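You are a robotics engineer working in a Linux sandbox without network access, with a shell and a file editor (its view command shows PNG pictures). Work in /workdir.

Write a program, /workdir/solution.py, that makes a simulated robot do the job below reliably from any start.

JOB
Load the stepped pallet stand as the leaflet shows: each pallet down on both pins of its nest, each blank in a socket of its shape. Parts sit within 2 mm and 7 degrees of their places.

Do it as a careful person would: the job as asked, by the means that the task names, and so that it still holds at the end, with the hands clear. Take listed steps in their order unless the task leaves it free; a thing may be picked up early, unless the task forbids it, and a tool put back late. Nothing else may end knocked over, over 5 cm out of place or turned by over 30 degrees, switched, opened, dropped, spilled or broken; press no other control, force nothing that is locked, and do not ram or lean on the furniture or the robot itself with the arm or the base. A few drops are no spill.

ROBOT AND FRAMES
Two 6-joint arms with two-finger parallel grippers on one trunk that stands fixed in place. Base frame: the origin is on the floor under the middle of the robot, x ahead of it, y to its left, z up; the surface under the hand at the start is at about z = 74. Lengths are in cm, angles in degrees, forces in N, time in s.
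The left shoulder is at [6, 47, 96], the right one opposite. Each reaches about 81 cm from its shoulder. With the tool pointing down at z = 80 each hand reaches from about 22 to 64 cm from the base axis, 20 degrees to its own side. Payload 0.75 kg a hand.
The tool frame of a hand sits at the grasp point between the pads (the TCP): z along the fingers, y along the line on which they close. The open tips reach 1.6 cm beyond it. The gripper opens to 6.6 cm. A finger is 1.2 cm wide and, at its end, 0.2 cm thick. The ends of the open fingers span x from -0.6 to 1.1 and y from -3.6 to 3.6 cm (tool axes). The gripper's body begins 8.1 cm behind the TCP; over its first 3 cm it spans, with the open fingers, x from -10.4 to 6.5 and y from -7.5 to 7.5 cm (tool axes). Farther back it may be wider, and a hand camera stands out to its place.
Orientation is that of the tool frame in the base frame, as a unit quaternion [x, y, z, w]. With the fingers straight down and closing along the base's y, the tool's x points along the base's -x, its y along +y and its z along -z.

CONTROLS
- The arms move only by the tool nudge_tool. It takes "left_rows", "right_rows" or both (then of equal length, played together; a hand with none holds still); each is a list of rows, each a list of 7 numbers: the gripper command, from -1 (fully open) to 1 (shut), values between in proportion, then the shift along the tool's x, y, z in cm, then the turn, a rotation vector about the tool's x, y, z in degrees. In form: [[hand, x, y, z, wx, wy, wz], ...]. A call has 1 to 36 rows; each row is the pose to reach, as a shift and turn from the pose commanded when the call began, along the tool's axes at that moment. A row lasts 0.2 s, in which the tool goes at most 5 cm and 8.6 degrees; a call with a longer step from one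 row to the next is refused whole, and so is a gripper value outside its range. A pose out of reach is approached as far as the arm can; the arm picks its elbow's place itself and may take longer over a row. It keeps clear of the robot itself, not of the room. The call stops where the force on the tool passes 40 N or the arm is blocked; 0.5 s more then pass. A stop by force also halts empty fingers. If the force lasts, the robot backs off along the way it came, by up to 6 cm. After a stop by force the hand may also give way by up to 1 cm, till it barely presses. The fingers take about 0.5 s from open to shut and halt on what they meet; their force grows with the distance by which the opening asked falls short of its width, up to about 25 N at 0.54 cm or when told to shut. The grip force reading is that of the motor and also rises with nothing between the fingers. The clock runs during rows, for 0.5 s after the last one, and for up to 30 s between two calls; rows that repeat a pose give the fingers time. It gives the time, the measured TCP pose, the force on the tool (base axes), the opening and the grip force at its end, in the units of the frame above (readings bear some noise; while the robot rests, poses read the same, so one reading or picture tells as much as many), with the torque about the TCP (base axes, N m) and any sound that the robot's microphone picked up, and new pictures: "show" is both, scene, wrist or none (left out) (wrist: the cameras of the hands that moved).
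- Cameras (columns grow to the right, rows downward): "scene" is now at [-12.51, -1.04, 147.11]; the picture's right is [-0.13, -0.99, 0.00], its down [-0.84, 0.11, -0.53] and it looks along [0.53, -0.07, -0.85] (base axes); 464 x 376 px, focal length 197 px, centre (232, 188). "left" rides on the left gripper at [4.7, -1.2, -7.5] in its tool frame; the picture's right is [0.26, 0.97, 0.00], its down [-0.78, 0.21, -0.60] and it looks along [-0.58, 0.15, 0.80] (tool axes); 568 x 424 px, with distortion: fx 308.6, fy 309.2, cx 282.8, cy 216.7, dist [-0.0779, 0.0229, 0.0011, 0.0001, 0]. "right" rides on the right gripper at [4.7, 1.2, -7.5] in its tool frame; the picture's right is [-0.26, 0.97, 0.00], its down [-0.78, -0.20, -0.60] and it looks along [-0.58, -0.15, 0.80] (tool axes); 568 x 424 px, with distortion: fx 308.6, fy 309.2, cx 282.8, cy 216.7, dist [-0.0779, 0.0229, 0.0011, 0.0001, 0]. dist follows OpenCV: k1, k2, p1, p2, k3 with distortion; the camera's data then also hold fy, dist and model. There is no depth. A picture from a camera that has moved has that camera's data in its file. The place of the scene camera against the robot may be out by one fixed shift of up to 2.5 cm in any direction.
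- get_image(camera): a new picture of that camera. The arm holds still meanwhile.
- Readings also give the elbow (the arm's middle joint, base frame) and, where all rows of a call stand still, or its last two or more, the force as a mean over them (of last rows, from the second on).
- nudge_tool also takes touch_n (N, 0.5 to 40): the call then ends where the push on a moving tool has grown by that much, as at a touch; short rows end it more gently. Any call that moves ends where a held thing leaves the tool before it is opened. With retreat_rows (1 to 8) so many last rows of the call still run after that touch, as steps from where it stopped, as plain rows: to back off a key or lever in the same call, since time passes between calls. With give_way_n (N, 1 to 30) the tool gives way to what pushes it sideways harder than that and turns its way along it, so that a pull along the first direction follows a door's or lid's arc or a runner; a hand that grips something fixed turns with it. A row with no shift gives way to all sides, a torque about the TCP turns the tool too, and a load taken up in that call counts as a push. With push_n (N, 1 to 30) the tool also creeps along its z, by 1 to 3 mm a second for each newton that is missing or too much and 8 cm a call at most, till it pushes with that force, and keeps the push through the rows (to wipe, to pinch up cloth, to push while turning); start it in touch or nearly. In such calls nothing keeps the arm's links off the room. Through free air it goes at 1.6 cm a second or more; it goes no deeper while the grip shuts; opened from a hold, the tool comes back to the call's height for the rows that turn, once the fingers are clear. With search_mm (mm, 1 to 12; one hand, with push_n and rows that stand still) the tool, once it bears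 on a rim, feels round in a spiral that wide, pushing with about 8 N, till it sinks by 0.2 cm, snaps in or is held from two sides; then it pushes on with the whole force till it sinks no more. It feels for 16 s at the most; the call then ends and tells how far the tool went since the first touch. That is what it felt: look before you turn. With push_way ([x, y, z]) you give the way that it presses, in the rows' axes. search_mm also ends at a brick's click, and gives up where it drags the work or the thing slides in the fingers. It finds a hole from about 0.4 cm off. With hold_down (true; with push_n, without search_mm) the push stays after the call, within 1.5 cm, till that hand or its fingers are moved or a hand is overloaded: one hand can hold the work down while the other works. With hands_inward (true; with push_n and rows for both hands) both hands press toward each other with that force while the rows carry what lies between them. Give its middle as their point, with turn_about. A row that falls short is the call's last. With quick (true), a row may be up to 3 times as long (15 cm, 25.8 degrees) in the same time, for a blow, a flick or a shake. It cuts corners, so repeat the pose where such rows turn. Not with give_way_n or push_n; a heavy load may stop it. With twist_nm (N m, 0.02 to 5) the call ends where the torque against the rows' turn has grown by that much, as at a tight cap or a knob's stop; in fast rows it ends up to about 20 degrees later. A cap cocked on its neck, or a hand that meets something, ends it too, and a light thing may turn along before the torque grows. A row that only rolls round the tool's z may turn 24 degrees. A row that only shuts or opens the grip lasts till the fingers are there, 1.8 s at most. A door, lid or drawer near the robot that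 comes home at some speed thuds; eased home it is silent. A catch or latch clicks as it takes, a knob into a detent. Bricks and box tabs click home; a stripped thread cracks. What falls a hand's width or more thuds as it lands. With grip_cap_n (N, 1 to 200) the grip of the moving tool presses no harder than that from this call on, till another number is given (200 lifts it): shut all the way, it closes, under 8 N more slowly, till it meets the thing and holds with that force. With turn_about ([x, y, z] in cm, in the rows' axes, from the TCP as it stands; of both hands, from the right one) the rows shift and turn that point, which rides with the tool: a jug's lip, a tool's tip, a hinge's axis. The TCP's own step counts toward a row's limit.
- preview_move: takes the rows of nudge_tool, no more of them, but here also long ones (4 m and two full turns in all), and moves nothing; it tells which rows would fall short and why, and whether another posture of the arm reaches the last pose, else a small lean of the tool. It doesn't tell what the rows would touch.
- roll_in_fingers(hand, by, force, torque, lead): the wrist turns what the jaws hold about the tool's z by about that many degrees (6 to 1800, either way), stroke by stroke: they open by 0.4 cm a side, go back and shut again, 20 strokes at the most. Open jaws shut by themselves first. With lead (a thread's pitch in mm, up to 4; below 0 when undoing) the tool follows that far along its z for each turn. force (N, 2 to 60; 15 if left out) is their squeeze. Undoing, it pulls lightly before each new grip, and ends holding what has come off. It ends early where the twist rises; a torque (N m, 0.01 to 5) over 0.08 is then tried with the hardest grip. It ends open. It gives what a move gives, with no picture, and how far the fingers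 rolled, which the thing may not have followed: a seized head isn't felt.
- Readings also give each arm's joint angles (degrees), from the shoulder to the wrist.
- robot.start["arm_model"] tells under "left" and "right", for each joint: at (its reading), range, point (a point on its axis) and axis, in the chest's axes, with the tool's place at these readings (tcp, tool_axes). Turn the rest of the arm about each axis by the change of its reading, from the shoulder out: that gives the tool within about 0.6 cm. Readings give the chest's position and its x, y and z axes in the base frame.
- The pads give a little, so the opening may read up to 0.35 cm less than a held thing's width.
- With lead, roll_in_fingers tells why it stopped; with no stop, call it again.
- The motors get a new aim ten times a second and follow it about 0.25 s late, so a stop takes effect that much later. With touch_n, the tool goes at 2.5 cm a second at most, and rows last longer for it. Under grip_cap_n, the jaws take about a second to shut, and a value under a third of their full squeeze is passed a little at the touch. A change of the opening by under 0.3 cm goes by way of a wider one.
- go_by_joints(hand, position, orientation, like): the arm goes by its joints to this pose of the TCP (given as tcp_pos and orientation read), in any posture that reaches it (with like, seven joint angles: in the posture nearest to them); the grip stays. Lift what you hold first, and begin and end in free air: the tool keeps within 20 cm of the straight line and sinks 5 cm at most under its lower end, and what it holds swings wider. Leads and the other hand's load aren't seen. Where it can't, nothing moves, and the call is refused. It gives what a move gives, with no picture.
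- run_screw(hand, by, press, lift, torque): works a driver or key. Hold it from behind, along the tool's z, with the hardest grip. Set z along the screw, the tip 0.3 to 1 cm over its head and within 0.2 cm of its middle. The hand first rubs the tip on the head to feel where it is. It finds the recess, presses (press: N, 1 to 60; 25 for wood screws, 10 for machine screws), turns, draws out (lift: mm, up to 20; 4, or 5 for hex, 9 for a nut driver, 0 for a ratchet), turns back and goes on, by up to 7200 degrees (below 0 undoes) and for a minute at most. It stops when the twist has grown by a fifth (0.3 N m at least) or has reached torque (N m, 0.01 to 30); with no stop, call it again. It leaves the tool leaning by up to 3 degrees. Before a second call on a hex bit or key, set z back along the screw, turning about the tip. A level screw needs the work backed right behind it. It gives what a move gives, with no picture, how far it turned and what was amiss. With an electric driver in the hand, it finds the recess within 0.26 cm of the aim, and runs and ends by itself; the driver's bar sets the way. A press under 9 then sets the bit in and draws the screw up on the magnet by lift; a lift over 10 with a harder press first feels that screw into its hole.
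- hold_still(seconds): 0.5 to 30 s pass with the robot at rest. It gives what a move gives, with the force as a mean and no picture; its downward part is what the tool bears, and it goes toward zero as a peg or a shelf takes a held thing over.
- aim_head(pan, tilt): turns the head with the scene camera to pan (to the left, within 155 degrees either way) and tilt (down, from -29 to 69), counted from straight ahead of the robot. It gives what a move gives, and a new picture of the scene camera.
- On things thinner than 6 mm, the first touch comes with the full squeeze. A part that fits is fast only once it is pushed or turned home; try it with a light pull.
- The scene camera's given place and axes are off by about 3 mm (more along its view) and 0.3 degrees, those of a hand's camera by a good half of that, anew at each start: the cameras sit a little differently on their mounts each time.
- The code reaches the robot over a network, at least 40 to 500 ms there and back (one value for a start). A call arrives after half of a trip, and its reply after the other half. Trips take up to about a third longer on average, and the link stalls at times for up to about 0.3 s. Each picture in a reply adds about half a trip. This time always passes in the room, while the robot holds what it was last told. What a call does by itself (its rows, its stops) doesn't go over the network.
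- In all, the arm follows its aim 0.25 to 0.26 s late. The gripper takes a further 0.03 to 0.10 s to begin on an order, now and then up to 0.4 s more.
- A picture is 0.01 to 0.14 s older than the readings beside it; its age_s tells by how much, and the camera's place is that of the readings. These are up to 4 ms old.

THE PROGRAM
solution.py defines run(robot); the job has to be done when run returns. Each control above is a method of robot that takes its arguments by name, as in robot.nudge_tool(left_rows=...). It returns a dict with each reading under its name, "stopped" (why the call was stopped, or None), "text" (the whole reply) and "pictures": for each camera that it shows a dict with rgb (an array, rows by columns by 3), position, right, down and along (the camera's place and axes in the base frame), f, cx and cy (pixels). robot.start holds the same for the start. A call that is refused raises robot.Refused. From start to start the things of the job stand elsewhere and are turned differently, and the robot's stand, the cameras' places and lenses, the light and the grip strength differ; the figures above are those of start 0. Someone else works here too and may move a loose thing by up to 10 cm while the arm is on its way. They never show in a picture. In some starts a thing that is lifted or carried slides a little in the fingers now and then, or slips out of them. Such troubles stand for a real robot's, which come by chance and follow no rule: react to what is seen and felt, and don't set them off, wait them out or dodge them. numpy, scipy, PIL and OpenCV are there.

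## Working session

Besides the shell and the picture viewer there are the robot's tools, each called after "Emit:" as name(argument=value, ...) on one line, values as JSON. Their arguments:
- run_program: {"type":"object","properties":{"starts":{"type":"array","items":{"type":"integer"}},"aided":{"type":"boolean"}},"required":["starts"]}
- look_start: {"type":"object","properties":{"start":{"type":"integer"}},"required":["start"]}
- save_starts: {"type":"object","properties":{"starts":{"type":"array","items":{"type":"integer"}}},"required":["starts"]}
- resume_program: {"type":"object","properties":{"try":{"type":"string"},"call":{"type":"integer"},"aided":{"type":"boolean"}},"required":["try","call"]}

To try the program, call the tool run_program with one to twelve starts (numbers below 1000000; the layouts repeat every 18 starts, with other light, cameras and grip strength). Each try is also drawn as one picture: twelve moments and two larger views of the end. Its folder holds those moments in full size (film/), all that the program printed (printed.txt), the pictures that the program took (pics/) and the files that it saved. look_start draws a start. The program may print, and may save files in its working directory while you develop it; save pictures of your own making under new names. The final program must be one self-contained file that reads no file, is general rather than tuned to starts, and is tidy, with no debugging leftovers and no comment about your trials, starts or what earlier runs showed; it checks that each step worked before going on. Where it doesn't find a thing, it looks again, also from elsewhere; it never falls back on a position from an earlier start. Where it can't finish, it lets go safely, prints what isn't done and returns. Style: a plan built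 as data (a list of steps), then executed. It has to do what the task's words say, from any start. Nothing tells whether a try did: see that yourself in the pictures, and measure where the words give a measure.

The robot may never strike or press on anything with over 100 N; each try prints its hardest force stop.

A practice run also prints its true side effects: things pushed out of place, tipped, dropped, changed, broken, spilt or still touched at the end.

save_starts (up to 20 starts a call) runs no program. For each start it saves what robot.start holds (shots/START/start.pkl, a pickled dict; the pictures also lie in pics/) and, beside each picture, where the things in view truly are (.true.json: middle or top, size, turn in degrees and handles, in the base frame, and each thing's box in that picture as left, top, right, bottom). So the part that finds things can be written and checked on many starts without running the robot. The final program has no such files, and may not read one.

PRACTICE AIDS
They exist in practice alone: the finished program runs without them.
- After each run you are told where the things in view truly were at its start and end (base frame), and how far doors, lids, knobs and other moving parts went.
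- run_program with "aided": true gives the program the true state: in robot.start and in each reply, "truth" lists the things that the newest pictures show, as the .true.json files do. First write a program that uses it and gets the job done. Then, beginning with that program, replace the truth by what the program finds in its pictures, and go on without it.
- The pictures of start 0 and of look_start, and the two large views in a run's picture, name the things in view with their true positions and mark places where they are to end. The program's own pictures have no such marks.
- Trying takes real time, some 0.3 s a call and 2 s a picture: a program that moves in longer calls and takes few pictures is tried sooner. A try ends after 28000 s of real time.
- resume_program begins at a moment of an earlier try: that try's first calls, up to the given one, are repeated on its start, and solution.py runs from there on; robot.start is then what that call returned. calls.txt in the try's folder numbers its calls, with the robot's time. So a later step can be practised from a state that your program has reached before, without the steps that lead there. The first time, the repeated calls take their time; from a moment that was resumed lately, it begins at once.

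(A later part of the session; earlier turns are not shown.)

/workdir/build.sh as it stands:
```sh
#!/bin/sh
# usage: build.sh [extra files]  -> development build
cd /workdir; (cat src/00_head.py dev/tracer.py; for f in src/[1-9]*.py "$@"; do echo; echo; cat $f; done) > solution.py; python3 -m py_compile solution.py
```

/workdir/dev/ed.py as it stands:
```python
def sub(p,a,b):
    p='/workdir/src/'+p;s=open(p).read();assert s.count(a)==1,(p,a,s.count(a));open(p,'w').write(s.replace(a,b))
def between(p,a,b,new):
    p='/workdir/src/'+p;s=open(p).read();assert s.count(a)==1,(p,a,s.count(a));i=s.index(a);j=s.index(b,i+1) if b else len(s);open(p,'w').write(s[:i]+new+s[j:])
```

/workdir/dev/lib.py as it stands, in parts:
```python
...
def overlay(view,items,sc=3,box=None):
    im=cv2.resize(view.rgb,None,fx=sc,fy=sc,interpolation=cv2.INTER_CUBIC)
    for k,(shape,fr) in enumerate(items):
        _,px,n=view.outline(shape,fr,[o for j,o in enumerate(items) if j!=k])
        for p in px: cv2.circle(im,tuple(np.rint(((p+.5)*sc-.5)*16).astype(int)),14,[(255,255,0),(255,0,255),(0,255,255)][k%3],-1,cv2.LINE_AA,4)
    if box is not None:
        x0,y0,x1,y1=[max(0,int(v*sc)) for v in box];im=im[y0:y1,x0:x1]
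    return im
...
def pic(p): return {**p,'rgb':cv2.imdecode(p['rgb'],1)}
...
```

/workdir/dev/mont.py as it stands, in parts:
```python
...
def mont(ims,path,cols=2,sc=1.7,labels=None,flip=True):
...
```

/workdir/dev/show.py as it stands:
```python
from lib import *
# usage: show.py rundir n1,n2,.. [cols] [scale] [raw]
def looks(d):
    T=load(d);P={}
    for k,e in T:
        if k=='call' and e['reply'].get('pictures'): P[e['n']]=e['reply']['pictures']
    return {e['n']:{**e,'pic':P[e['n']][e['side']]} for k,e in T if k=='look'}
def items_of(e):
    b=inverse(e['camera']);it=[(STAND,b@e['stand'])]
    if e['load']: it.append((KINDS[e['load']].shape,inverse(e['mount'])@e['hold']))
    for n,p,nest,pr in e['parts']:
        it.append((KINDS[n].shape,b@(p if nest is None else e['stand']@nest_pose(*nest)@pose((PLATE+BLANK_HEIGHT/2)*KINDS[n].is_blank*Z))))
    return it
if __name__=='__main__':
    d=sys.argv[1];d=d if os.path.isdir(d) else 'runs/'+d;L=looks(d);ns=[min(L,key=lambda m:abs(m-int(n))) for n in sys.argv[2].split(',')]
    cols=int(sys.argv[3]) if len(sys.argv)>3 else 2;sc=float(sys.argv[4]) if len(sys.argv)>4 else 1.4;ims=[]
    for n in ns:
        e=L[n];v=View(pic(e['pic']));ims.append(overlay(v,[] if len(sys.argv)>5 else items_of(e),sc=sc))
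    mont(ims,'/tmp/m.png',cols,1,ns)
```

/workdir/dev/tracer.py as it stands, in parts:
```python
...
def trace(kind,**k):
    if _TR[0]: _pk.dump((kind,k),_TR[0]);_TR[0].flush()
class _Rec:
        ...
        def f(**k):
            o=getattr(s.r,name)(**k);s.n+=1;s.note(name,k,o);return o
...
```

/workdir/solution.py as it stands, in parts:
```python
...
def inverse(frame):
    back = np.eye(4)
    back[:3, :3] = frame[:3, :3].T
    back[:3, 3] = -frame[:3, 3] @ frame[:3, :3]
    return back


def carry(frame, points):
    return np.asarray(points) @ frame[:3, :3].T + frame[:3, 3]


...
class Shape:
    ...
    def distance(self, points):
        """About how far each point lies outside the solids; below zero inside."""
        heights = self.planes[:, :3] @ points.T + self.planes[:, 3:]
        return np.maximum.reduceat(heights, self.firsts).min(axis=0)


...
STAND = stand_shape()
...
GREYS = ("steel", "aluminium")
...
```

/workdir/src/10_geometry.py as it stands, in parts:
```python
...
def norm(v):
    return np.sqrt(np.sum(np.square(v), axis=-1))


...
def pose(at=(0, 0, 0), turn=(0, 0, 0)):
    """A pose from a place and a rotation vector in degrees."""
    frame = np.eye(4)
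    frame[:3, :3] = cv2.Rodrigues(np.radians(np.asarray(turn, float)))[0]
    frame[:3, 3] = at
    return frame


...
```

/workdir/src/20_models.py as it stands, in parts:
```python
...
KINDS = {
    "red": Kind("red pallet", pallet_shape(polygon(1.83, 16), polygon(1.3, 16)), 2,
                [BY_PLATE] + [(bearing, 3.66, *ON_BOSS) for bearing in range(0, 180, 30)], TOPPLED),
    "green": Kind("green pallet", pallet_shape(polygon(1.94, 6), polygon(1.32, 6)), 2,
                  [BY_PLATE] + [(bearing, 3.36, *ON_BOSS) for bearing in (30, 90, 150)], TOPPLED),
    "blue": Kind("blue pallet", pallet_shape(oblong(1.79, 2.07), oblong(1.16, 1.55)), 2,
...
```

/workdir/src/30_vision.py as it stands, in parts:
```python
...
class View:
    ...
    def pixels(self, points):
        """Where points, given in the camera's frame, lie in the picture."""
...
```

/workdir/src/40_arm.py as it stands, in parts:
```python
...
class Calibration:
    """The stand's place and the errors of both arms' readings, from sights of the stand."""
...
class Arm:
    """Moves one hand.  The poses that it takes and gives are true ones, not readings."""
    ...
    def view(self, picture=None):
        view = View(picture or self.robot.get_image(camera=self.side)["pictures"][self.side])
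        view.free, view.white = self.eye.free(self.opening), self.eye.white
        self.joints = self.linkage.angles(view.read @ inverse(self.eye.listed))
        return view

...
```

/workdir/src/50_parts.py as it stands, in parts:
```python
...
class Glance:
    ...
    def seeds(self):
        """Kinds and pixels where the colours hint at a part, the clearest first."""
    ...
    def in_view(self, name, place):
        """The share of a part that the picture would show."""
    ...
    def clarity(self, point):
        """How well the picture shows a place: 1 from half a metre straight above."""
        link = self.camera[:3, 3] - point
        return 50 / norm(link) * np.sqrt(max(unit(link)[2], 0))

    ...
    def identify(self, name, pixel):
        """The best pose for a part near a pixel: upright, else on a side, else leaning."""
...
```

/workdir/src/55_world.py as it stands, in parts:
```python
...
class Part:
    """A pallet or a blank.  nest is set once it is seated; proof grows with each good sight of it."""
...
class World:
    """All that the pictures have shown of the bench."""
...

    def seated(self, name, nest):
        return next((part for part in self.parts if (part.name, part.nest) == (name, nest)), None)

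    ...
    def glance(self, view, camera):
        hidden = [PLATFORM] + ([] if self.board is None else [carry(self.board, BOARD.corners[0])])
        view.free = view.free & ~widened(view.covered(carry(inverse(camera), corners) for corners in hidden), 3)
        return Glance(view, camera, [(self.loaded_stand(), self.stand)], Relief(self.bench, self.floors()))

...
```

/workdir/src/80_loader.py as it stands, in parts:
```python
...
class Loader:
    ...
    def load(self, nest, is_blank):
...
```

Emit:
run_program(starts=[0,1,2,4,8,12,13,16,17], aided=true)

```text
start 0: the program crashed; ended at 106 s after 36 calls; force stops 0; side effects: none; picture: runs/013_start0/film.png
truly, at the start (base frame, cm): blue pallet middle [28.8, -2.8, 75.2], turned -103.0 degrees; small aluminium block middle [68.4, -58.8, 75.7], turned 47.0 degrees; red pallet middle [26.7, -13.5, 75.2], turned -78.0 degrees; round brass blank middle [60.7, -56.0, 75.7], turned 29.0 degrees; green pallet middle [30.7, 10.7, 75.2], turned -89.0 degrees; hexagon steel blank middle [57.4, -74.6, 75.7], turned 29.0 degrees; green pallet middle [42.5, 16.5, 75.2], turned -153.0 degrees; hexagon steel blank middle [41.2, -66.5, 76.1], turned -78.0 degrees; blue pallet middle [43.0, 2.3, 75.2], turned -72.0 degrees; small aluminium block middle [39.8, -86.0, 75.7], turned 153.0 degrees; red pallet middle [44.0, -12.0, 75.2], turned 144.0 degrees; round brass blank middle [61.6, -43.8, 75.7], turned 109.0 degrees; red pallet middle [65.3, -30.2, 75.2], turned -15.0 degrees; round brass blank middle [30.1, -84.6, 75.7], turned 149.0 degrees; green pallet middle [53.2, 7.2, 75.2], turned -107.0 degrees; hexagon steel blank middle [25.0, -48.6, 75.7], turned 175.0 degrees
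truly, at the end (base frame, cm): blue pallet middle [28.8, -2.8, 75.2], turned -103.0 degrees; red pallet middle [26.7, -13.5, 75.2], turned -78.0 degrees; round brass blank middle [60.7, -56.0, 75.7], turned 29.0 degrees; green pallet middle [30.7, 10.7, 75.2], turned -89.0 degrees; hexagon steel blank middle [57.4, -74.6, 75.7], turned 29.0 degrees; green pallet middle [42.5, 16.5, 75.2], turned -153.0 degrees; hexagon steel blank middle [41.2, -66.5, 76.1], turned -78.0 degrees; blue pallet middle [43.0, 2.3, 75.2], turned -72.0 degrees; small aluminium block middle [39.8, -86.0, 75.7], turned 153.0 degrees; red pallet middle [44.0, -12.0, 75.2], turned 144.0 degrees; round brass blank middle [61.6, -43.8, 75.7], turned 109.0 degrees; red pallet middle [65.3, -30.2, 75.2], turned -15.0 degrees; round brass blank middle [30.1, -84.6, 75.7], turned 149.0 degrees; green pallet middle [53.2, 7.2, 75.2], turned -107.0 degrees; hexagon steel blank middle [25.0, -48.6, 75.7], turned 175.0 degrees; blue pallet middle [60.1, -6.2, 75.2], turned 153.0 degrees
Traceback (most recent call last):
  File "solution.py", line 2027, in run
    step.action(*step.arguments)
    ~~~~~~~~~~~^^^^^^^^^^^^^^^^^
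  File "solution.py", line 1823, in load
    self.transfer(name, nest)
    ~~~~~~~~~~~~~^^^^^^^^^^^^
  File "solution.py", line 1847, in transfer
    planner, move = self.choose(name, self.world.stand @ self.world.seat(KINDS[name], nest))
                    ~~~~~~~~~~~^^^^^^^^^^^^^^^^^^^^^^^^^^^^^^^^^^^^^^^^^^^^^^^^^^^^^^^^^^^^^
  File "solution.py", line 1834, in choose
    parts = [part for part in parts if self.world.on_stand(part)] or parts
                                       ^^^^^^^^^^^^^^^^^^^
AttributeError: 'World' object has no attribute 'on_stand'

start 1: the program crashed; ended at 81 s after 30 calls; force stops 0; side effects: none; picture: runs/013_start1/film.png
truly, at the start (base frame, cm): blue pallet middle [35.1, -8.4, 75.2], turned -113.0 degrees; small aluminium block middle [56.6, -38.8, 75.7], turned -161.0 degrees; red pallet middle [36.0, -19.9, 75.2], turned 154.0 degrees; round brass blank middle [35.1, -58.5, 75.7], turned -14.0 degrees; green pallet middle [27.0, 4.8, 75.2], turned -4.0 degrees; hexagon steel blank middle [43.3, -76.5, 76.1], turned 167.0 degrees; green pallet middle [37.9, 4.8, 75.2], turned -137.0 degrees; hexagon steel blank middle [38.1, -75.0, 76.1], turned -156.0 degrees; blue pallet middle [47.5, 4.7, 75.2], turned 13.0 degrees; small aluminium block middle [34.5, -87.4, 75.7], turned -5.0 degrees; red pallet middle [45.0, -9.0, 75.2], turned 167.0 degrees; round brass blank middle [57.2, -56.9, 75.7], turned 114.0 degrees; red pallet middle [47.9, -18.0, 75.2], turned 75.0 degrees; round brass blank middle [55.6, -67.6, 75.7], turned 59.0 degrees; green pallet middle [23.6, -16.1, 75.2], turned -5.0 degrees; hexagon steel blank middle [38.0, -65.8, 76.1], turned 166.0 degrees
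truly, at the end (base frame, cm): blue pallet middle [35.1, -8.4, 75.2], turned -113.0 degrees; small aluminium block middle [56.6, -38.8, 75.7], turned -161.0 degrees; red pallet middle [36.0, -19.9, 75.2], turned 154.0 degrees; round brass blank middle [35.1, -58.5, 75.7], turned -14.0 degrees; green pallet middle [27.0, 4.8, 75.2], turned -4.0 degrees; hexagon steel blank middle [43.3, -76.5, 76.1], turned 167.0 degrees; green pallet middle [37.9, 4.8, 75.2], turned -137.0 degrees; hexagon steel blank middle [38.1, -75.0, 76.1], turned -156.0 degrees; blue pallet middle [47.5, 4.7, 75.2], turned 13.0 degrees; small aluminium block middle [34.5, -87.4, 75.7], turned -5.0 degrees; red pallet middle [45.0, -9.0, 75.2], turned 167.0 degrees; round brass blank middle [57.2, -56.9, 75.7], turned 114.0 degrees; red pallet middle [47.9, -18.0, 75.2], turned 75.0 degrees; round brass blank middle [55.6, -67.6, 75.7], turned 59.0 degrees; green pallet middle [23.6, -16.1, 75.2], turned -5.0 degrees; hexagon steel blank middle [38.0, -65.8, 76.1], turned 166.0 degrees
Traceback (most recent call last):
  File "solution.py", line 2027, in run
    step.action(*step.arguments)
    ~~~~~~~~~~~^^^^^^^^^^^^^^^^^
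  File "solution.py", line 1823, in load
    self.transfer(name, nest)
    ~~~~~~~~~~~~~^^^^^^^^^^^^
  File "solution.py", line 1847, in transfer
    planner, move = self.choose(name, self.world.stand @ self.world.seat(KINDS[name], nest))
                    ~~~~~~~~~~~^^^^^^^^^^^^^^^^^^^^^^^^^^^^^^^^^^^^^^^^^^^^^^^^^^^^^^^^^^^^^
  File "solution.py", line 1834, in choose
    parts = [part for part in parts if self.world.on_stand(part)] or parts
                                       ^^^^^^^^^^^^^^^^^^^
AttributeError: 'World' object has no attribute 'on_stand'

start 2: the program crashed; ended at 110 s after 36 calls; force stops 0; side effects: none; picture: runs/013_start2/film.png
truly, at the start (base frame, cm): blue pallet middle [24.5, 13.0, 75.2], turned -103.0 degrees; small aluminium block middle [58.5, -19.8, 75.7], turned 126.0 degrees; red pallet middle [36.0, 7.8, 75.2], turned -103.0 degrees; round brass blank middle [29.3, -65.0, 75.7], turned -156.0 degrees; green pallet middle [28.3, 28.5, 75.2], turned 20.0 degrees; hexagon steel blank middle [56.0, -46.8, 75.7], turned 136.0 degrees; green pallet middle [54.1, 34.2, 75.2], turned -18.0 degrees; blue pallet middle [35.1, 18.2, 75.2], turned 4.0 degrees; small aluminium block middle [56.9, -29.4, 75.7], turned -173.0 degrees; red pallet middle [55.9, -11.2, 75.2], turned -132.0 degrees; round brass blank middle [41.7, -54.7, 76.1], turned -58.0 degrees; red pallet middle [53.5, 5.0, 75.2], turned 57.0 degrees; round brass blank middle [41.3, -32.8, 75.7], turned 29.0 degrees; green pallet middle [41.0, 29.1, 75.2], turned 123.0 degrees; hexagon steel blank middle [32.9, -42.0, 76.1], turned 7.0 degrees; blue pallet middle [46.2, 14.3, 75.2], turned 121.0 degrees
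truly, at the end (base frame, cm): blue pallet middle [24.5, 13.0, 75.2], turned -103.0 degrees; small aluminium block middle [58.5, -19.8, 75.7], turned 126.0 degrees; red pallet middle [36.0, 7.8, 75.2], turned -103.0 degrees; round brass blank middle [29.3, -65.0, 75.7], turned -156.0 degrees; green pallet middle [28.3, 28.5, 75.2], turned 20.0 degrees; hexagon steel blank middle [56.0, -46.8, 75.7], turned 136.0 degrees; green pallet middle [54.1, 34.2, 75.2], turned -18.0 degrees; blue pallet middle [35.1, 18.2, 75.2], turned 4.0 degrees; small aluminium block middle [56.9, -29.4, 75.7], turned -173.0 degrees; red pallet middle [55.9, -11.2, 75.2], turned -132.0 degrees; round brass blank middle [41.7, -54.7, 76.1], turned -58.0 degrees; red pallet middle [53.5, 5.0, 75.2], turned 57.0 degrees; round brass blank middle [41.3, -32.8, 75.7], turned 29.0 degrees; green pallet middle [41.0, 29.1, 75.2], turned 123.0 degrees; hexagon steel blank middle [32.9, -42.0, 76.1], turned 7.0 degrees; blue pallet middle [46.2, 14.3, 75.2], turned 121.0 degrees
Traceback (most recent call last):
  File "solution.py", line 2027, in run
    step.action(*step.arguments)
    ~~~~~~~~~~~^^^^^^^^^^^^^^^^^
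  File "solution.py", line 1823, in load
    self.transfer(name, nest)
    ~~~~~~~~~~~~~^^^^^^^^^^^^
  File "solution.py", line 1847, in transfer
    planner, move = self.choose(name, self.world.stand @ self.world.seat(KINDS[name], nest))
                    ~~~~~~~~~~~^^^^^^^^^^^^^^^^^^^^^^^^^^^^^^^^^^^^^^^^^^^^^^^^^^^^^^^^^^^^^
  File "solution.py", line 1834, in choose
    parts = [part for part in parts if self.world.on_stand(part)] or parts
                                       ^^^^^^^^^^^^^^^^^^^
AttributeError: 'World' object has no attribute 'on_stand'

start 4: the program crashed; ended at 426 s after 140 calls; force stops 0; side effects: none; picture: runs/013_start4/film.png
truly, at the start (base frame, cm): blue pallet middle [29.0, 21.7, 75.2], turned -28.0 degrees; small aluminium block middle [42.4, -76.8, 75.7], turned -146.0 degrees; red pallet middle [22.2, -11.7, 75.2], turned -77.0 degrees; round brass blank middle [42.4, -68.9, 76.1], turned 138.0 degrees; green pallet middle [24.6, 0.9, 75.2], turned -174.0 degrees; hexagon steel blank middle [32.9, -49.2, 75.7], turned -138.0 degrees; green pallet middle [39.7, 12.0, 75.2], turned 59.0 degrees; hexagon steel blank middle [33.6, -82.7, 75.7], turned -47.0 degrees; blue pallet middle [37.6, -3.0, 75.2], turned 123.0 degrees; small aluminium block middle [38.5, -61.2, 76.1], turned 158.0 degrees; red pallet middle [35.8, -11.2, 75.2], turned 83.0 degrees; round brass blank middle [55.2, -40.1, 75.7], turned 106.0 degrees; red pallet middle [54.6, -10.9, 75.2], turned 137.0 degrees; round brass blank middle [36.1, -55.5, 76.1], turned -12.0 degrees; green pallet middle [50.4, 14.7, 75.2], turned 165.0 degrees; hexagon steel blank middle [57.2, -49.8, 75.7], turned -158.0 degrees
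truly, at the end (base frame, cm): blue pallet middle [29.0, 21.7, 75.2], turned -28.0 degrees; small aluminium block middle [42.4, -76.8, 75.7], turned -146.0 degrees; red pallet middle [22.2, -11.7, 75.2], turned -77.0 degrees; round brass blank middle [42.4, -68.9, 76.1], turned 138.0 degrees; green pallet middle [24.6, 0.9, 75.2], turned -174.0 degrees; hexagon steel blank middle [32.9, -49.2, 75.7], turned -138.0 degrees; green pallet middle [39.7, 12.0, 75.2], turned 59.0 degrees; hexagon steel blank middle [33.6, -82.7, 75.7], turned -47.0 degrees; blue pallet middle [37.6, -3.0, 75.2], turned 123.0 degrees; small aluminium block middle [38.5, -61.2, 76.1], turned 158.0 degrees; red pallet middle [35.8, -11.2, 75.2], turned 83.0 degrees; red pallet middle [54.6, -10.9, 75.2], turned 137.0 degrees; round brass blank middle [36.1, -55.5, 76.1], turned -12.0 degrees; green pallet middle [50.4, 14.7, 75.2], turned 165.0 degrees; hexagon steel blank middle [57.2, -49.8, 75.7], turned -158.0 degrees; blue pallet middle [54.4, 3.3, 75.2], turned -97.0 degrees
Traceback (most recent call last):
  File "solution.py", line 2027, in run
    step.action(*step.arguments)
    ~~~~~~~~~~~^^^^^^^^^^^^^^^^^
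  File "solution.py", line 1823, in load
    self.transfer(name, nest)
    ~~~~~~~~~~~~~^^^^^^^^^^^^
  File "solution.py", line 1847, in transfer
    planner, move = self.choose(name, self.world.stand @ self.world.seat(KINDS[name], nest))
                    ~~~~~~~~~~~^^^^^^^^^^^^^^^^^^^^^^^^^^^^^^^^^^^^^^^^^^^^^^^^^^^^^^^^^^^^^
  File "solution.py", line 1834, in choose
    parts = [part for part in parts if self.world.on_stand(part)] or parts
                                       ^^^^^^^^^^^^^^^^^^^
AttributeError: 'World' object has no attribute 'on_stand'

start 8: the program crashed; ended at 465 s after 151 calls; force stops 0; side effects: none; picture: runs/013_start8/film.png
truly, at the start (base frame, cm): blue pallet middle [30.7, -5.3, 75.2], turned -81.0 degrees; small aluminium block middle [57.9, -66.9, 75.7], turned -140.0 degrees; red pallet middle [28.5, -14.9, 75.2], turned -96.0 degrees; round brass blank middle [51.1, -65.3, 76.1], turned -134.0 degrees; green pallet middle [26.9, 2.9, 75.2], turned -113.0 degrees; hexagon steel blank middle [33.1, -68.7, 76.1], turned 115.0 degrees; green pallet middle [46.3, 13.3, 75.2], turned -177.0 degrees; hexagon steel blank middle [62.7, -37.6, 75.7], turned 65.0 degrees; blue pallet middle [46.7, -5.1, 75.2], turned -108.0 degrees; small aluminium block middle [31.2, -76.4, 76.1], turned 68.0 degrees; red pallet middle [38.4, -14.9, 75.2], turned -19.0 degrees; round brass blank middle [28.9, -67.6, 76.1], turned 145.0 degrees; red pallet middle [58.4, -13.4, 75.2], turned 52.0 degrees; round brass blank middle [42.1, -75.7, 76.1], turned -17.0 degrees; green pallet middle [55.9, 3.8, 75.2], turned 88.0 degrees; hexagon steel blank middle [47.2, -86.1, 75.7], turned -24.0 degrees
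truly, at the end (base frame, cm): blue pallet middle [30.7, -5.3, 75.2], turned -81.0 degrees; small aluminium block middle [57.9, -66.9, 75.7], turned -140.0 degrees; red pallet middle [28.5, -14.9, 75.2], turned -96.0 degrees; round brass blank middle [51.1, -65.3, 76.1], turned -134.0 degrees; green pallet middle [26.9, 2.9, 75.2], turned -113.0 degrees; hexagon steel blank middle [33.1, -68.7, 76.1], turned 115.0 degrees; green pallet middle [46.3, 13.3, 75.2], turned -177.0 degrees; blue pallet middle [46.7, -5.1, 75.2], turned -108.0 degrees; small aluminium block middle [31.2, -76.4, 76.1], turned 68.0 degrees; red pallet middle [38.4, -14.9, 75.2], turned -19.0 degrees; round brass blank middle [28.9, -67.6, 76.1], turned 145.0 degrees; red pallet middle [58.4, -13.4, 75.2], turned 52.0 degrees; round brass blank middle [42.1, -75.7, 76.1], turned -17.0 degrees; green pallet middle [55.9, 3.8, 75.2], turned 88.0 degrees; small aluminium block middle [57.3, -52.8, 75.7], turned 77.0 degrees; clipboard middle [78.5, 10.0, 74.9], turned 6.0 degrees
Traceback (most recent call last):
  File "solution.py", line 2027, in run
    step.action(*step.arguments)
    ~~~~~~~~~~~^^^^^^^^^^^^^^^^^
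  File "solution.py", line 1823, in load
    self.transfer(name, nest)
    ~~~~~~~~~~~~~^^^^^^^^^^^^
  File "solution.py", line 1847, in transfer
    planner, move = self.choose(name, self.world.stand @ self.world.seat(KINDS[name], nest))
                    ~~~~~~~~~~~^^^^^^^^^^^^^^^^^^^^^^^^^^^^^^^^^^^^^^^^^^^^^^^^^^^^^^^^^^^^^
  File "solution.py", line 1834, in choose
    parts = [part for part in parts if self.world.on_stand(part)] or parts
                                       ^^^^^^^^^^^^^^^^^^^
AttributeError: 'World' object has no attribute 'on_stand'

start 12: the program crashed; ended at 97 s after 34 calls; force stops 0; side effects: none; picture: runs/013_start12/film.png
truly, at the start (base frame, cm): blue pallet middle [40.1, 24.1, 75.2], turned -153.0 degrees; small aluminium block middle [31.6, -71.1, 76.1], turned 2.0 degrees; red pallet middle [53.2, -5.4, 75.2], turned 86.0 degrees; round brass blank middle [59.4, -37.8, 75.7], turned -158.0 degrees; green pallet middle [31.1, 3.9, 75.2], turned -164.0 degrees; hexagon steel blank middle [31.1, -61.8, 76.1], turned 62.0 degrees; green pallet middle [40.2, 3.6, 75.2], turned -131.0 degrees; hexagon steel blank middle [35.7, -67.4, 76.1], turned 8.0 degrees; blue pallet middle [21.9, -2.3, 75.2], turned -149.0 degrees; small aluminium block middle [55.0, -50.8, 75.7], turned 27.0 degrees; red pallet middle [38.8, -8.9, 75.2], turned -134.0 degrees; round brass blank middle [42.5, -51.4, 76.1], turned -69.0 degrees; red pallet middle [57.8, -17.7, 75.2], turned 12.0 degrees; round brass blank middle [61.2, -52.7, 75.7], turned -112.0 degrees; green pallet middle [56.2, 13.9, 75.2], turned 176.0 degrees; hexagon steel blank middle [33.9, -79.8, 75.7], turned 124.0 degrees
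truly, at the end (base frame, cm): blue pallet middle [40.1, 24.1, 75.2], turned -153.0 degrees; small aluminium block middle [31.6, -71.1, 76.1], turned 2.0 degrees; red pallet middle [53.2, -5.4, 75.2], turned 86.0 degrees; round brass blank middle [59.4, -37.8, 75.7], turned -158.0 degrees; green pallet middle [31.1, 3.9, 75.2], turned -164.0 degrees; hexagon steel blank middle [31.1, -61.8, 76.1], turned 62.0 degrees; green pallet middle [40.2, 3.6, 75.2], turned -131.0 degrees; hexagon steel blank middle [35.7, -67.4, 76.1], turned 8.0 degrees; blue pallet middle [21.9, -2.3, 75.2], turned -149.0 degrees; small aluminium block middle [55.0, -50.8, 75.7], turned 27.0 degrees; red pallet middle [38.8, -8.9, 75.2], turned -134.0 degrees; round brass blank middle [42.5, -51.4, 76.1], turned -69.0 degrees; red pallet middle [57.8, -17.7, 75.2], turned 12.0 degrees; round brass blank middle [61.2, -52.7, 75.7], turned -112.0 degrees; green pallet middle [56.2, 13.9, 75.2], turned 176.0 degrees; hexagon steel blank middle [33.9, -79.8, 75.7], turned 124.0 degrees
Traceback (most recent call last):
  File "solution.py", line 2027, in run
    step.action(*step.arguments)
    ~~~~~~~~~~~^^^^^^^^^^^^^^^^^
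  File "solution.py", line 1823, in load
    self.transfer(name, nest)
    ~~~~~~~~~~~~~^^^^^^^^^^^^
  File "solution.py", line 1847, in transfer
    planner, move = self.choose(name, self.world.stand @ self.world.seat(KINDS[name], nest))
                    ~~~~~~~~~~~^^^^^^^^^^^^^^^^^^^^^^^^^^^^^^^^^^^^^^^^^^^^^^^^^^^^^^^^^^^^^
  File "solution.py", line 1834, in choose
    parts = [part for part in parts if self.world.on_stand(part)] or parts
                                       ^^^^^^^^^^^^^^^^^^^
AttributeError: 'World' object has no attribute 'on_stand'

start 13: the program crashed; ended at 95 s after 33 calls; force stops 0; side effects: none; picture: runs/013_start13/film.png
truly, at the start (base frame, cm): blue pallet middle [22.7, 1.0, 75.2], turned -111.0 degrees; small aluminium block middle [30.8, -70.9, 76.1], turned -99.0 degrees; red pallet middle [25.1, -9.9, 75.2], turned -92.0 degrees; round brass blank middle [37.3, -71.0, 76.1], turned 64.0 degrees; green pallet middle [42.5, 4.9, 75.2], turned 88.0 degrees; hexagon steel blank middle [59.3, -39.9, 75.7], turned 114.0 degrees; green pallet middle [36.7, 16.0, 75.2], turned -66.0 degrees; hexagon steel blank middle [31.7, -84.2, 75.7], turned -146.0 degrees; blue pallet middle [31.0, 1.3, 75.2], turned -1.0 degrees; red pallet middle [39.8, -5.6, 75.2], turned -77.0 degrees; round brass blank middle [42.5, -78.7, 75.7], turned -57.0 degrees; red pallet middle [55.5, -18.0, 75.2], turned -15.0 degrees; round brass blank middle [33.3, -49.0, 75.7], turned -101.0 degrees; green pallet middle [50.5, 13.6, 75.2], turned 13.0 degrees; hexagon steel blank middle [42.2, -63.9, 76.1], turned 102.0 degrees; blue pallet middle [52.9, -4.8, 75.2], turned -136.0 degrees
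truly, at the end (base frame, cm): blue pallet middle [22.7, 1.0, 75.2], turned -111.0 degrees; small aluminium block middle [30.8, -70.9, 76.1], turned -99.0 degrees; red pallet middle [25.1, -9.9, 75.2], turned -92.0 degrees; round brass blank middle [37.3, -71.0, 76.1], turned 64.0 degrees; green pallet middle [42.5, 4.9, 75.2], turned 88.0 degrees; hexagon steel blank middle [59.3, -39.9, 75.7], turned 114.0 degrees; green pallet middle [36.7, 16.0, 75.2], turned -66.0 degrees; hexagon steel blank middle [31.7, -84.2, 75.7], turned -146.0 degrees; blue pallet middle [31.0, 1.3, 75.2], turned -1.0 degrees; red pallet middle [39.8, -5.6, 75.2], turned -77.0 degrees; round brass blank middle [42.5, -78.7, 75.7], turned -57.0 degrees; red pallet middle [55.5, -18.0, 75.2], turned -15.0 degrees; round brass blank middle [33.3, -49.0, 75.7], turned -101.0 degrees; green pallet middle [50.5, 13.6, 75.2], turned 13.0 degrees; hexagon steel blank middle [42.2, -63.9, 76.1], turned 102.0 degrees; blue pallet middle [52.9, -4.8, 75.2], turned -136.0 degrees
Traceback (most recent call last):
  File "solution.py", line 2027, in run
    step.action(*step.arguments)
    ~~~~~~~~~~~^^^^^^^^^^^^^^^^^
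  File "solution.py", line 1823, in load
    self.transfer(name, nest)
    ~~~~~~~~~~~~~^^^^^^^^^^^^
  File "solution.py", line 1847, in transfer
    planner, move = self.choose(name, self.world.stand @ self.world.seat(KINDS[name], nest))
                    ~~~~~~~~~~~^^^^^^^^^^^^^^^^^^^^^^^^^^^^^^^^^^^^^^^^^^^^^^^^^^^^^^^^^^^^^
  File "solution.py", line 1834, in choose
    parts = [part for part in parts if self.world.on_stand(part)] or parts
                                       ^^^^^^^^^^^^^^^^^^^
AttributeError: 'World' object has no attribute 'on_stand'

start 16: the program crashed; ended at 100 s after 36 calls; force stops 0; side effects: none; picture: runs/013_start16/film.png
truly, at the start (base frame, cm): blue pallet middle [26.3, -0.5, 75.2], turned -80.0 degrees; small aluminium block middle [25.9, -60.9, 76.1], turned -142.0 degrees; red pallet middle [36.1, -9.3, 75.2], turned 81.0 degrees; round brass blank middle [46.4, -71.2, 76.1], turned 54.0 degrees; green pallet middle [48.3, -7.9, 75.2], turned -18.0 degrees; hexagon steel blank middle [53.7, -40.6, 75.7], turned 12.0 degrees; green pallet middle [24.9, 9.0, 75.2], turned 48.0 degrees; hexagon steel blank middle [22.6, -76.6, 75.7], turned 94.0 degrees; blue pallet middle [37.0, -0.2, 75.2], turned -61.0 degrees; small aluminium block middle [42.8, -48.9, 75.7], turned -43.0 degrees; red pallet middle [53.0, 1.4, 75.2], turned -109.0 degrees; round brass blank middle [58.9, -40.7, 75.7], turned 26.0 degrees; red pallet middle [58.1, -22.3, 75.2], turned 86.0 degrees; round brass blank middle [35.7, -68.5, 76.1], turned 93.0 degrees; green pallet middle [49.3, 14.8, 75.2], turned -172.0 degrees; hexagon steel blank middle [58.5, -49.4, 75.7], turned 34.0 degrees
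truly, at the end (base frame, cm): blue pallet middle [26.3, -0.5, 75.2], turned -80.0 degrees; small aluminium block middle [25.9, -60.9, 76.1], turned -142.0 degrees; red pallet middle [36.1, -9.3, 75.2], turned 81.0 degrees; round brass blank middle [46.4, -71.2, 76.1], turned 54.0 degrees; green pallet middle [48.3, -7.9, 75.2], turned -18.0 degrees; hexagon steel blank middle [53.7, -40.6, 75.7], turned 12.0 degrees; green pallet middle [24.9, 9.0, 75.2], turned 48.0 degrees; hexagon steel blank middle [22.6, -76.6, 75.7], turned 94.0 degrees; blue pallet middle [37.0, -0.2, 75.2], turned -61.0 degrees; small aluminium block middle [42.8, -48.9, 75.7], turned -43.0 degrees; red pallet middle [53.0, 1.4, 75.2], turned -109.0 degrees; round brass blank middle [58.9, -40.7, 75.7], turned 26.0 degrees; red pallet middle [58.1, -22.3, 75.2], turned 86.0 degrees; round brass blank middle [35.7, -68.5, 76.1], turned 93.0 degrees; green pallet middle [49.3, 14.8, 75.2], turned -172.0 degrees; hexagon steel blank middle [58.5, -49.4, 75.7], turned 34.0 degrees
Traceback (most recent call last):
  File "solution.py", line 2027, in run
    step.action(*step.arguments)
    ~~~~~~~~~~~^^^^^^^^^^^^^^^^^
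  File "solution.py", line 1823, in load
    self.transfer(name, nest)
    ~~~~~~~~~~~~~^^^^^^^^^^^^
  File "solution.py", line 1847, in transfer
    planner, move = self.choose(name, self.world.stand @ self.world.seat(KINDS[name], nest))
                    ~~~~~~~~~~~^^^^^^^^^^^^^^^^^^^^^^^^^^^^^^^^^^^^^^^^^^^^^^^^^^^^^^^^^^^^^
  File "solution.py", line 1834, in choose
    parts = [part for part in parts if self.world.on_stand(part)] or parts
                                       ^^^^^^^^^^^^^^^^^^^
AttributeError: 'World' object has no attribute 'on_stand'

start 17: the program crashed; ended at 113 s after 40 calls; force stops 0; side effects: none; picture: runs/013_start17/film.png
truly, at the start (base frame, cm): blue pallet middle [54.2, -1.6, 75.2], turned 4.0 degrees; small aluminium block middle [44.2, -60.2, 76.1], turned 179.0 degrees; red pallet middle [31.4, -9.8, 75.2], turned -67.0 degrees; round brass blank middle [63.0, -73.1, 75.7], turned 31.0 degrees; green pallet middle [30.9, 10.9, 75.2], turned -88.0 degrees; hexagon steel blank middle [49.3, -79.3, 75.7], turned 127.0 degrees; green pallet middle [45.4, 7.7, 75.2], turned -95.0 degrees; hexagon steel blank middle [37.4, -55.5, 76.1], turned 134.0 degrees; blue pallet middle [40.0, 0.6, 75.2], turned -83.0 degrees; small aluminium block middle [38.0, -78.0, 75.7], turned 161.0 degrees; red pallet middle [44.0, -10.0, 75.2], turned -83.0 degrees; round brass blank middle [64.0, -58.1, 75.7], turned -32.0 degrees; red pallet middle [51.2, 20.3, 75.2], turned 156.0 degrees; round brass blank middle [65.2, -52.1, 75.7], turned -14.0 degrees; green pallet middle [56.4, 10.5, 75.2], turned 87.0 degrees; hexagon steel blank middle [29.9, -42.8, 75.7], turned 29.0 degrees
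truly, at the end (base frame, cm): blue pallet middle [54.2, -1.6, 75.2], turned 4.0 degrees; small aluminium block middle [44.2, -60.2, 76.1], turned 179.0 degrees; red pallet middle [31.4, -9.8, 75.2], turned -67.0 degrees; round brass blank middle [63.0, -73.1, 75.7], turned 31.0 degrees; green pallet middle [30.9, 10.9, 75.2], turned -88.0 degrees; hexagon steel blank middle [49.3, -79.3, 75.7], turned 127.0 degrees; green pallet middle [45.4, 7.7, 75.2], turned -95.0 degrees; hexagon steel blank middle [37.4, -55.5, 76.1], turned 134.0 degrees; blue pallet middle [40.0, 0.6, 75.2], turned -83.0 degrees; small aluminium block middle [38.0, -78.0, 75.7], turned 161.0 degrees; red pallet middle [44.0, -10.0, 75.2], turned -83.0 degrees; round brass blank middle [64.0, -58.1, 75.7], turned -32.0 degrees; red pallet middle [51.2, 20.3, 75.2], turned 156.0 degrees; round brass blank middle [65.2, -52.1, 75.7], turned -14.0 degrees; green pallet middle [56.4, 10.5, 75.2], turned 87.0 degrees; hexagon steel blank middle [29.9, -42.8, 75.7], turned 29.0 degrees
Traceback (most recent call last):
  File "solution.py", line 2027, in run
    step.action(*step.arguments)
    ~~~~~~~~~~~^^^^^^^^^^^^^^^^^
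  File "solution.py", line 1823, in load
    self.transfer(name, nest)
    ~~~~~~~~~~~~~^^^^^^^^^^^^
  File "solution.py", line 1847, in transfer
    planner, move = self.choose(name, self.world.stand @ self.world.seat(KINDS[name], nest))
                    ~~~~~~~~~~~^^^^^^^^^^^^^^^^^^^^^^^^^^^^^^^^^^^^^^^^^^^^^^^^^^^^^^^^^^^^^
  File "solution.py", line 1834, in choose
    parts = [part for part in parts if self.world.on_stand(part)] or parts
                                       ^^^^^^^^^^^^^^^^^^^
AttributeError: 'World' object has no attribute 'on_stand'
```

```bash
cd /workdir; cat > dev/lint.py <<'EOF'
import ast,sys,builtins,re,numpy as np
src=open(sys.argv[1]).read();t=ast.parse(src);W=list(ast.walk(t))
known=set(dir(np.zeros(1)))|set(dir([]))|set(dir({}))|set(dir(''))|set(dir(set()))|{'_replace','as_rotvec','vertices','equations','simplices','magnitude','x','uniform','nudge_tool','get_image','aim_head','flush','Refused','start'}
defs={n.name for n in W if isinstance(n,(ast.FunctionDef,ast.ClassDef))}
names={n.id for n in W if isinstance(n,ast.Name) and not isinstance(n.ctx,ast.Load)}|{n.arg for n in W if isinstance(n,ast.arg)}|{(a.asname or a.name) for n in W if isinstance(n,(ast.Import,ast.ImportFrom)) for a in n.names}|{n.name for n in W if isinstance(n,ast.ExceptHandler)}
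stored={n.attr for n in W if isinstance(n,ast.Attribute) and not isinstance(n.ctx,ast.Load)}
known|=defs|stored|{n for n in names if n.isupper()}|{w for m in re.findall(r'namedtuple\("\w+", "([^"]+)"',src) for w in m.split()}
def root(n):
    while isinstance(n,ast.Attribute): n=n.value
    return getattr(n,'id','')
for n in W:
    if isinstance(n,ast.Attribute) and n.attr not in known and root(n) not in('np','cv2','itertools','Rotation','_pk','_tm','_os','functools'): print('attr?',n.attr,n.lineno)
    if isinstance(n,ast.Name) and n.id not in names|defs|set(dir(builtins)): print('name?',n.id,n.lineno)
import symtable
top=symtable.symtable(src,'s','exec');G={s.get_name() for s in top.get_symbols() if s.is_assigned() or s.is_imported() or s.is_namespace()}|set(dir(builtins))
def walk(tb):
    for s in tb.get_symbols():
        if s.is_global() and s.get_name() not in G: print('undefined',s.get_name(),tb.get_name())
    for c in tb.get_children(): walk(c)
walk(top)
used={n.attr for n in W if isinstance(n,ast.Attribute) and isinstance(n.ctx,ast.Load)}|{n.id for n in W if isinstance(n,ast.Name) and isinstance(n.ctx,ast.Load)}
print('unused:',[d for d in (defs|stored|(G-set(dir(builtins))))-used if not d.startswith('_') and d!='run'])
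EOF
sed -i 's/python3 -m py_compile solution.py/python3 dev\/lint.py solution.py/' build.sh
cd dev; python3 - <<'EOF'
from ed import *
sub('55_world.py','''    def seated(self''','''    def on_stand(self, part):
        return STAND.distance(carry(inverse(self.stand), [part.middle]) * (1, 1, 0) + Z)[0] < 0

    def seated(self''')
EOF
cd ..; ./build.sh; grep -h stock runs/013*/out.txt | tr -d "',"; export OMP_NUM_THREADS=1 OPENBLAS_NUM_THREADS=1; cat > dev/t.py <<'EOF'
from show import *
ims=[];lab=[]
for d in('013_start4','013_start8'):
    L=looks('runs/'+d);ns=sorted(L);e=L[ns[-1]]
    print([(n,p[:3,3].round().tolist(),round(float(pr),2)) for n,p,_,pr in e['parts'] if n in GREYS])
EOF
python3 dev/t.py
```

```text
unused: ['truth', 'linear_sum_assignment', 'kept', 'terms', 'yaw_of']
36 106 stock [re 1.6 al 1.5 st 1.1 st 1.3 br 1.0 al 1.0 al 0.7 br 1.6 br 1.3 gr 2.0 bl 2.0 re 1.1 re 1.6 bl 1.2 bl 1.4 gr 1.1 al 0.0 st 0.5 gr 0.6] 0.58
30 81 stock [bl 1.2 gr 1.2 gr 1.1 re 1.1 re 1.4 bl 0.9 bl 0.9 br 0.5 st 1.0 st 0.9 br 1.0 al 0.6 al 1.3 br 0.4 st 0.4 gr 1.1 al 0.9 re 0.5 al 0.0] 0.61
34 97 stock [st 1.3 al 1.0 br 0.6 br 1.0 al 1.4 gr 0.9 re 0.8 gr 1.2 re 1.2 bl 0.7 gr 1.2 bl 0.4 re 0.4 bl 1.0 al 0.9 st 0.7 st 0.4 br 0.4 al 0.0] 0.52
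33 94 stock [st 1.3 st 1.5 br 0.9 al 1.2 br 0.7 bl 1.5 re 1.0 bl 1.3 gr 2.0 al 1.1 bl 1.7 re 1.6 re 1.1 gr 0.9 gr 1.0 st 0.8 br 0.4 al 0.3 al 0.0] 0.64
36 99 stock [al 1.3 re 2.2 br 1.0 st 1.8 st 1.6 al 1.5 br 1.1 br 1.2 st 1.2 al 0.6 gr 1.6 gr 1.1 bl 1.5 bl 1.0 bl 1.6 re 1.3 re 1.4 gr 0.5 al 0.0] 0.49
40 113 stock [st 1.6 br 1.4 st 1.5 al 1.1 al 1.4 al 1.3 re 1.4 bl 1.0 bl 0.7 re 0.8 gr 1.5 gr 1.1 br 1.0 br 1.0 st 0.7 gr 1.1 bl 0.8 re 0.6] 0.60
36 109 stock [st 0.6 st 0.8 br 0.9 al 0.3 br 0.6 gr 0.9 re 0.5 re 1.1 bl 1.4 bl 0.7 gr 0.8 gr 0.7 bl 0.3 re 0.8 br 0.8 st 0.4 al 0.6 al 0.8 st 0.0] 0.55
140 425 stock [al 3.4 al 3.7 br 4.3 st 3.2 al 3.2 br 2.8 br 2.9 gr 3.3 re 3.0 re 3.5 bl 3.6 bl 4.9 gr 4.4 gr 3.7 bl 2.7 st 2.1 re 3.5] 0.56
151 464 stock [re 4.5 gr 5.1 gr 5.2 bl 4.7 re 3.5 bl 3.7 re 2.7 st 4.1 br 4.9 al 3.9 br 3.9 al 3.4 al 2.8 gr 4.3 bl 3.5 st 4.9 br 2.6 st 0.0 st 0.0 al 0.0] 0.45
[('aluminium', [38.0, -62.0, 76.0], 3.45), ('aluminium', [42.0, -77.0, 76.0], 3.66), ('steel', [57.0, -50.0, 76.0], 3.23), ('aluminium', [62.0, -61.0, 76.0], 3.23), ('steel', [33.0, -83.0, 75.0], 2.12)]
[('steel', [33.0, -69.0, 77.0], 4.14), ('aluminium', [58.0, -67.0, 75.0], 3.92), ('aluminium', [31.0, -77.0, 76.0], 3.41), ('aluminium', [57.0, -53.0, 75.0], 2.83), ('steel', [63.0, -38.0, 75.0], 4.95), ('steel', [47.0, -87.0, 76.0], 0.04), ('steel', [19.0, -16.0, 75.0], 0.01)]
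```

```bash
cd /workdir && export OMP_NUM_THREADS=1 OPENBLAS_NUM_THREADS=1; python3 - <<'EOF'
s=open('/workdir/dev/show.py').read()
s=s.replace("if __name__","""_ARMS={}
def restore(d,e):
    '''world, arm and view as they were at a look'''
    if d not in _ARMS:
        st=pickle.load(open(d+'/trace.pkl','rb'))[1]['reply'];st['pictures']={k:pic(p) for k,p in st['pictures'].items()}
        class Rb: start=st
        cal=Calibration(74.);_ARMS[d]=cal,{k:Arm(Rb,k,cal) for k in('right','left')}
    cal,arms=_ARMS[d];cal.values=e['values'];cal.sights['right']=[1];W=World(cal);W.board,W.tray=e['board'],e['tray'];a=arms[e['side']]
    for n,p,nest,pr in e['parts']: q=Part(n,p);q.nest=nest;q.proof=pr;W.parts.append(q)
    a.reply={**a.reply,a.side+'_gripper_width':e['opening']};W.arms=list(arms.values())
    return W,a,a.view(pic(e['pic']))
if __name__""")
open('/workdir/dev/show.py','w').write(s)
EOF
cat > dev/t.py <<'EOF'
from show import *
ims=[];lab=[]
for d,P in(('runs/013_start4',(32.9,-49.4,75.7)),('runs/013_start8',(47.2,-86.5,75.7))):
    L=looks(d);k=0
    for n in sorted(L)[8:]:
        e=L[n];W,a,v=restore(d,e);g=W.glance(v,e['camera']);P=np.array(P)
        if g.in_view('steel',pose(P))<.9 or g.clarity(P)<1.1: continue
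        px=v.pixels(carry(g.back,P));sd=[s for s in g.seeds() if s[0]=='steel' and norm(s[1]-px)<20];f=g.identify('steel',sd[0][1] if sd else px)
        print(n,len(sd),round(g.clarity(P),1),np.array(max(g.terms)),round(f.merit,2));x,y=px
        ims.append(overlay(v,[(KINDS['steel'].shape,g.back@f.pose)] if k%2 else [],sc=3,box=(x-45,y-45,x+45,y+45)));lab.append(n);k+=1
        if k==6: break
mont(ims,'/tmp/m.png',6,1,lab)
EOF
python3 dev/t.py
```

```text
22 1 1.6 [0.92 0.37 0.86 0.17 0.14] 0.92
42 1 1.5 [0.94 0.54 0.76 0.26 0.11] 0.94
44 1 1.5 [0.73 0.25 0.86 0.06 0.31] 0.65
62 1 1.4 [1.17 0.43 0.88 0.08 0.06] 1.17
92 0 2.1 [0.65 0.29 0.72 0.11 0.25] 0.59
128 1 1.9 [0.67 0.38 0.86 0.16 0.41] 0.59
24 1 1.3 [0.59 0.43 0.51 0.18 0.17] 0.51
32 1 1.1 [1.04 0.68 0.87 0.34 0.17] 1.03
40 1 1.9 [1.22 0.73 0.85 0.24 0.12] 1.22
50 1 1.2 [1.19 0.67 0.85 0.18 0.15] 1.17
54 1 1.4 [1.13 0.68 0.89 0.33 0.11] 1.13
60 1 2.1 [1.08 0.66 0.89 0.37 0.09] 1.07
```

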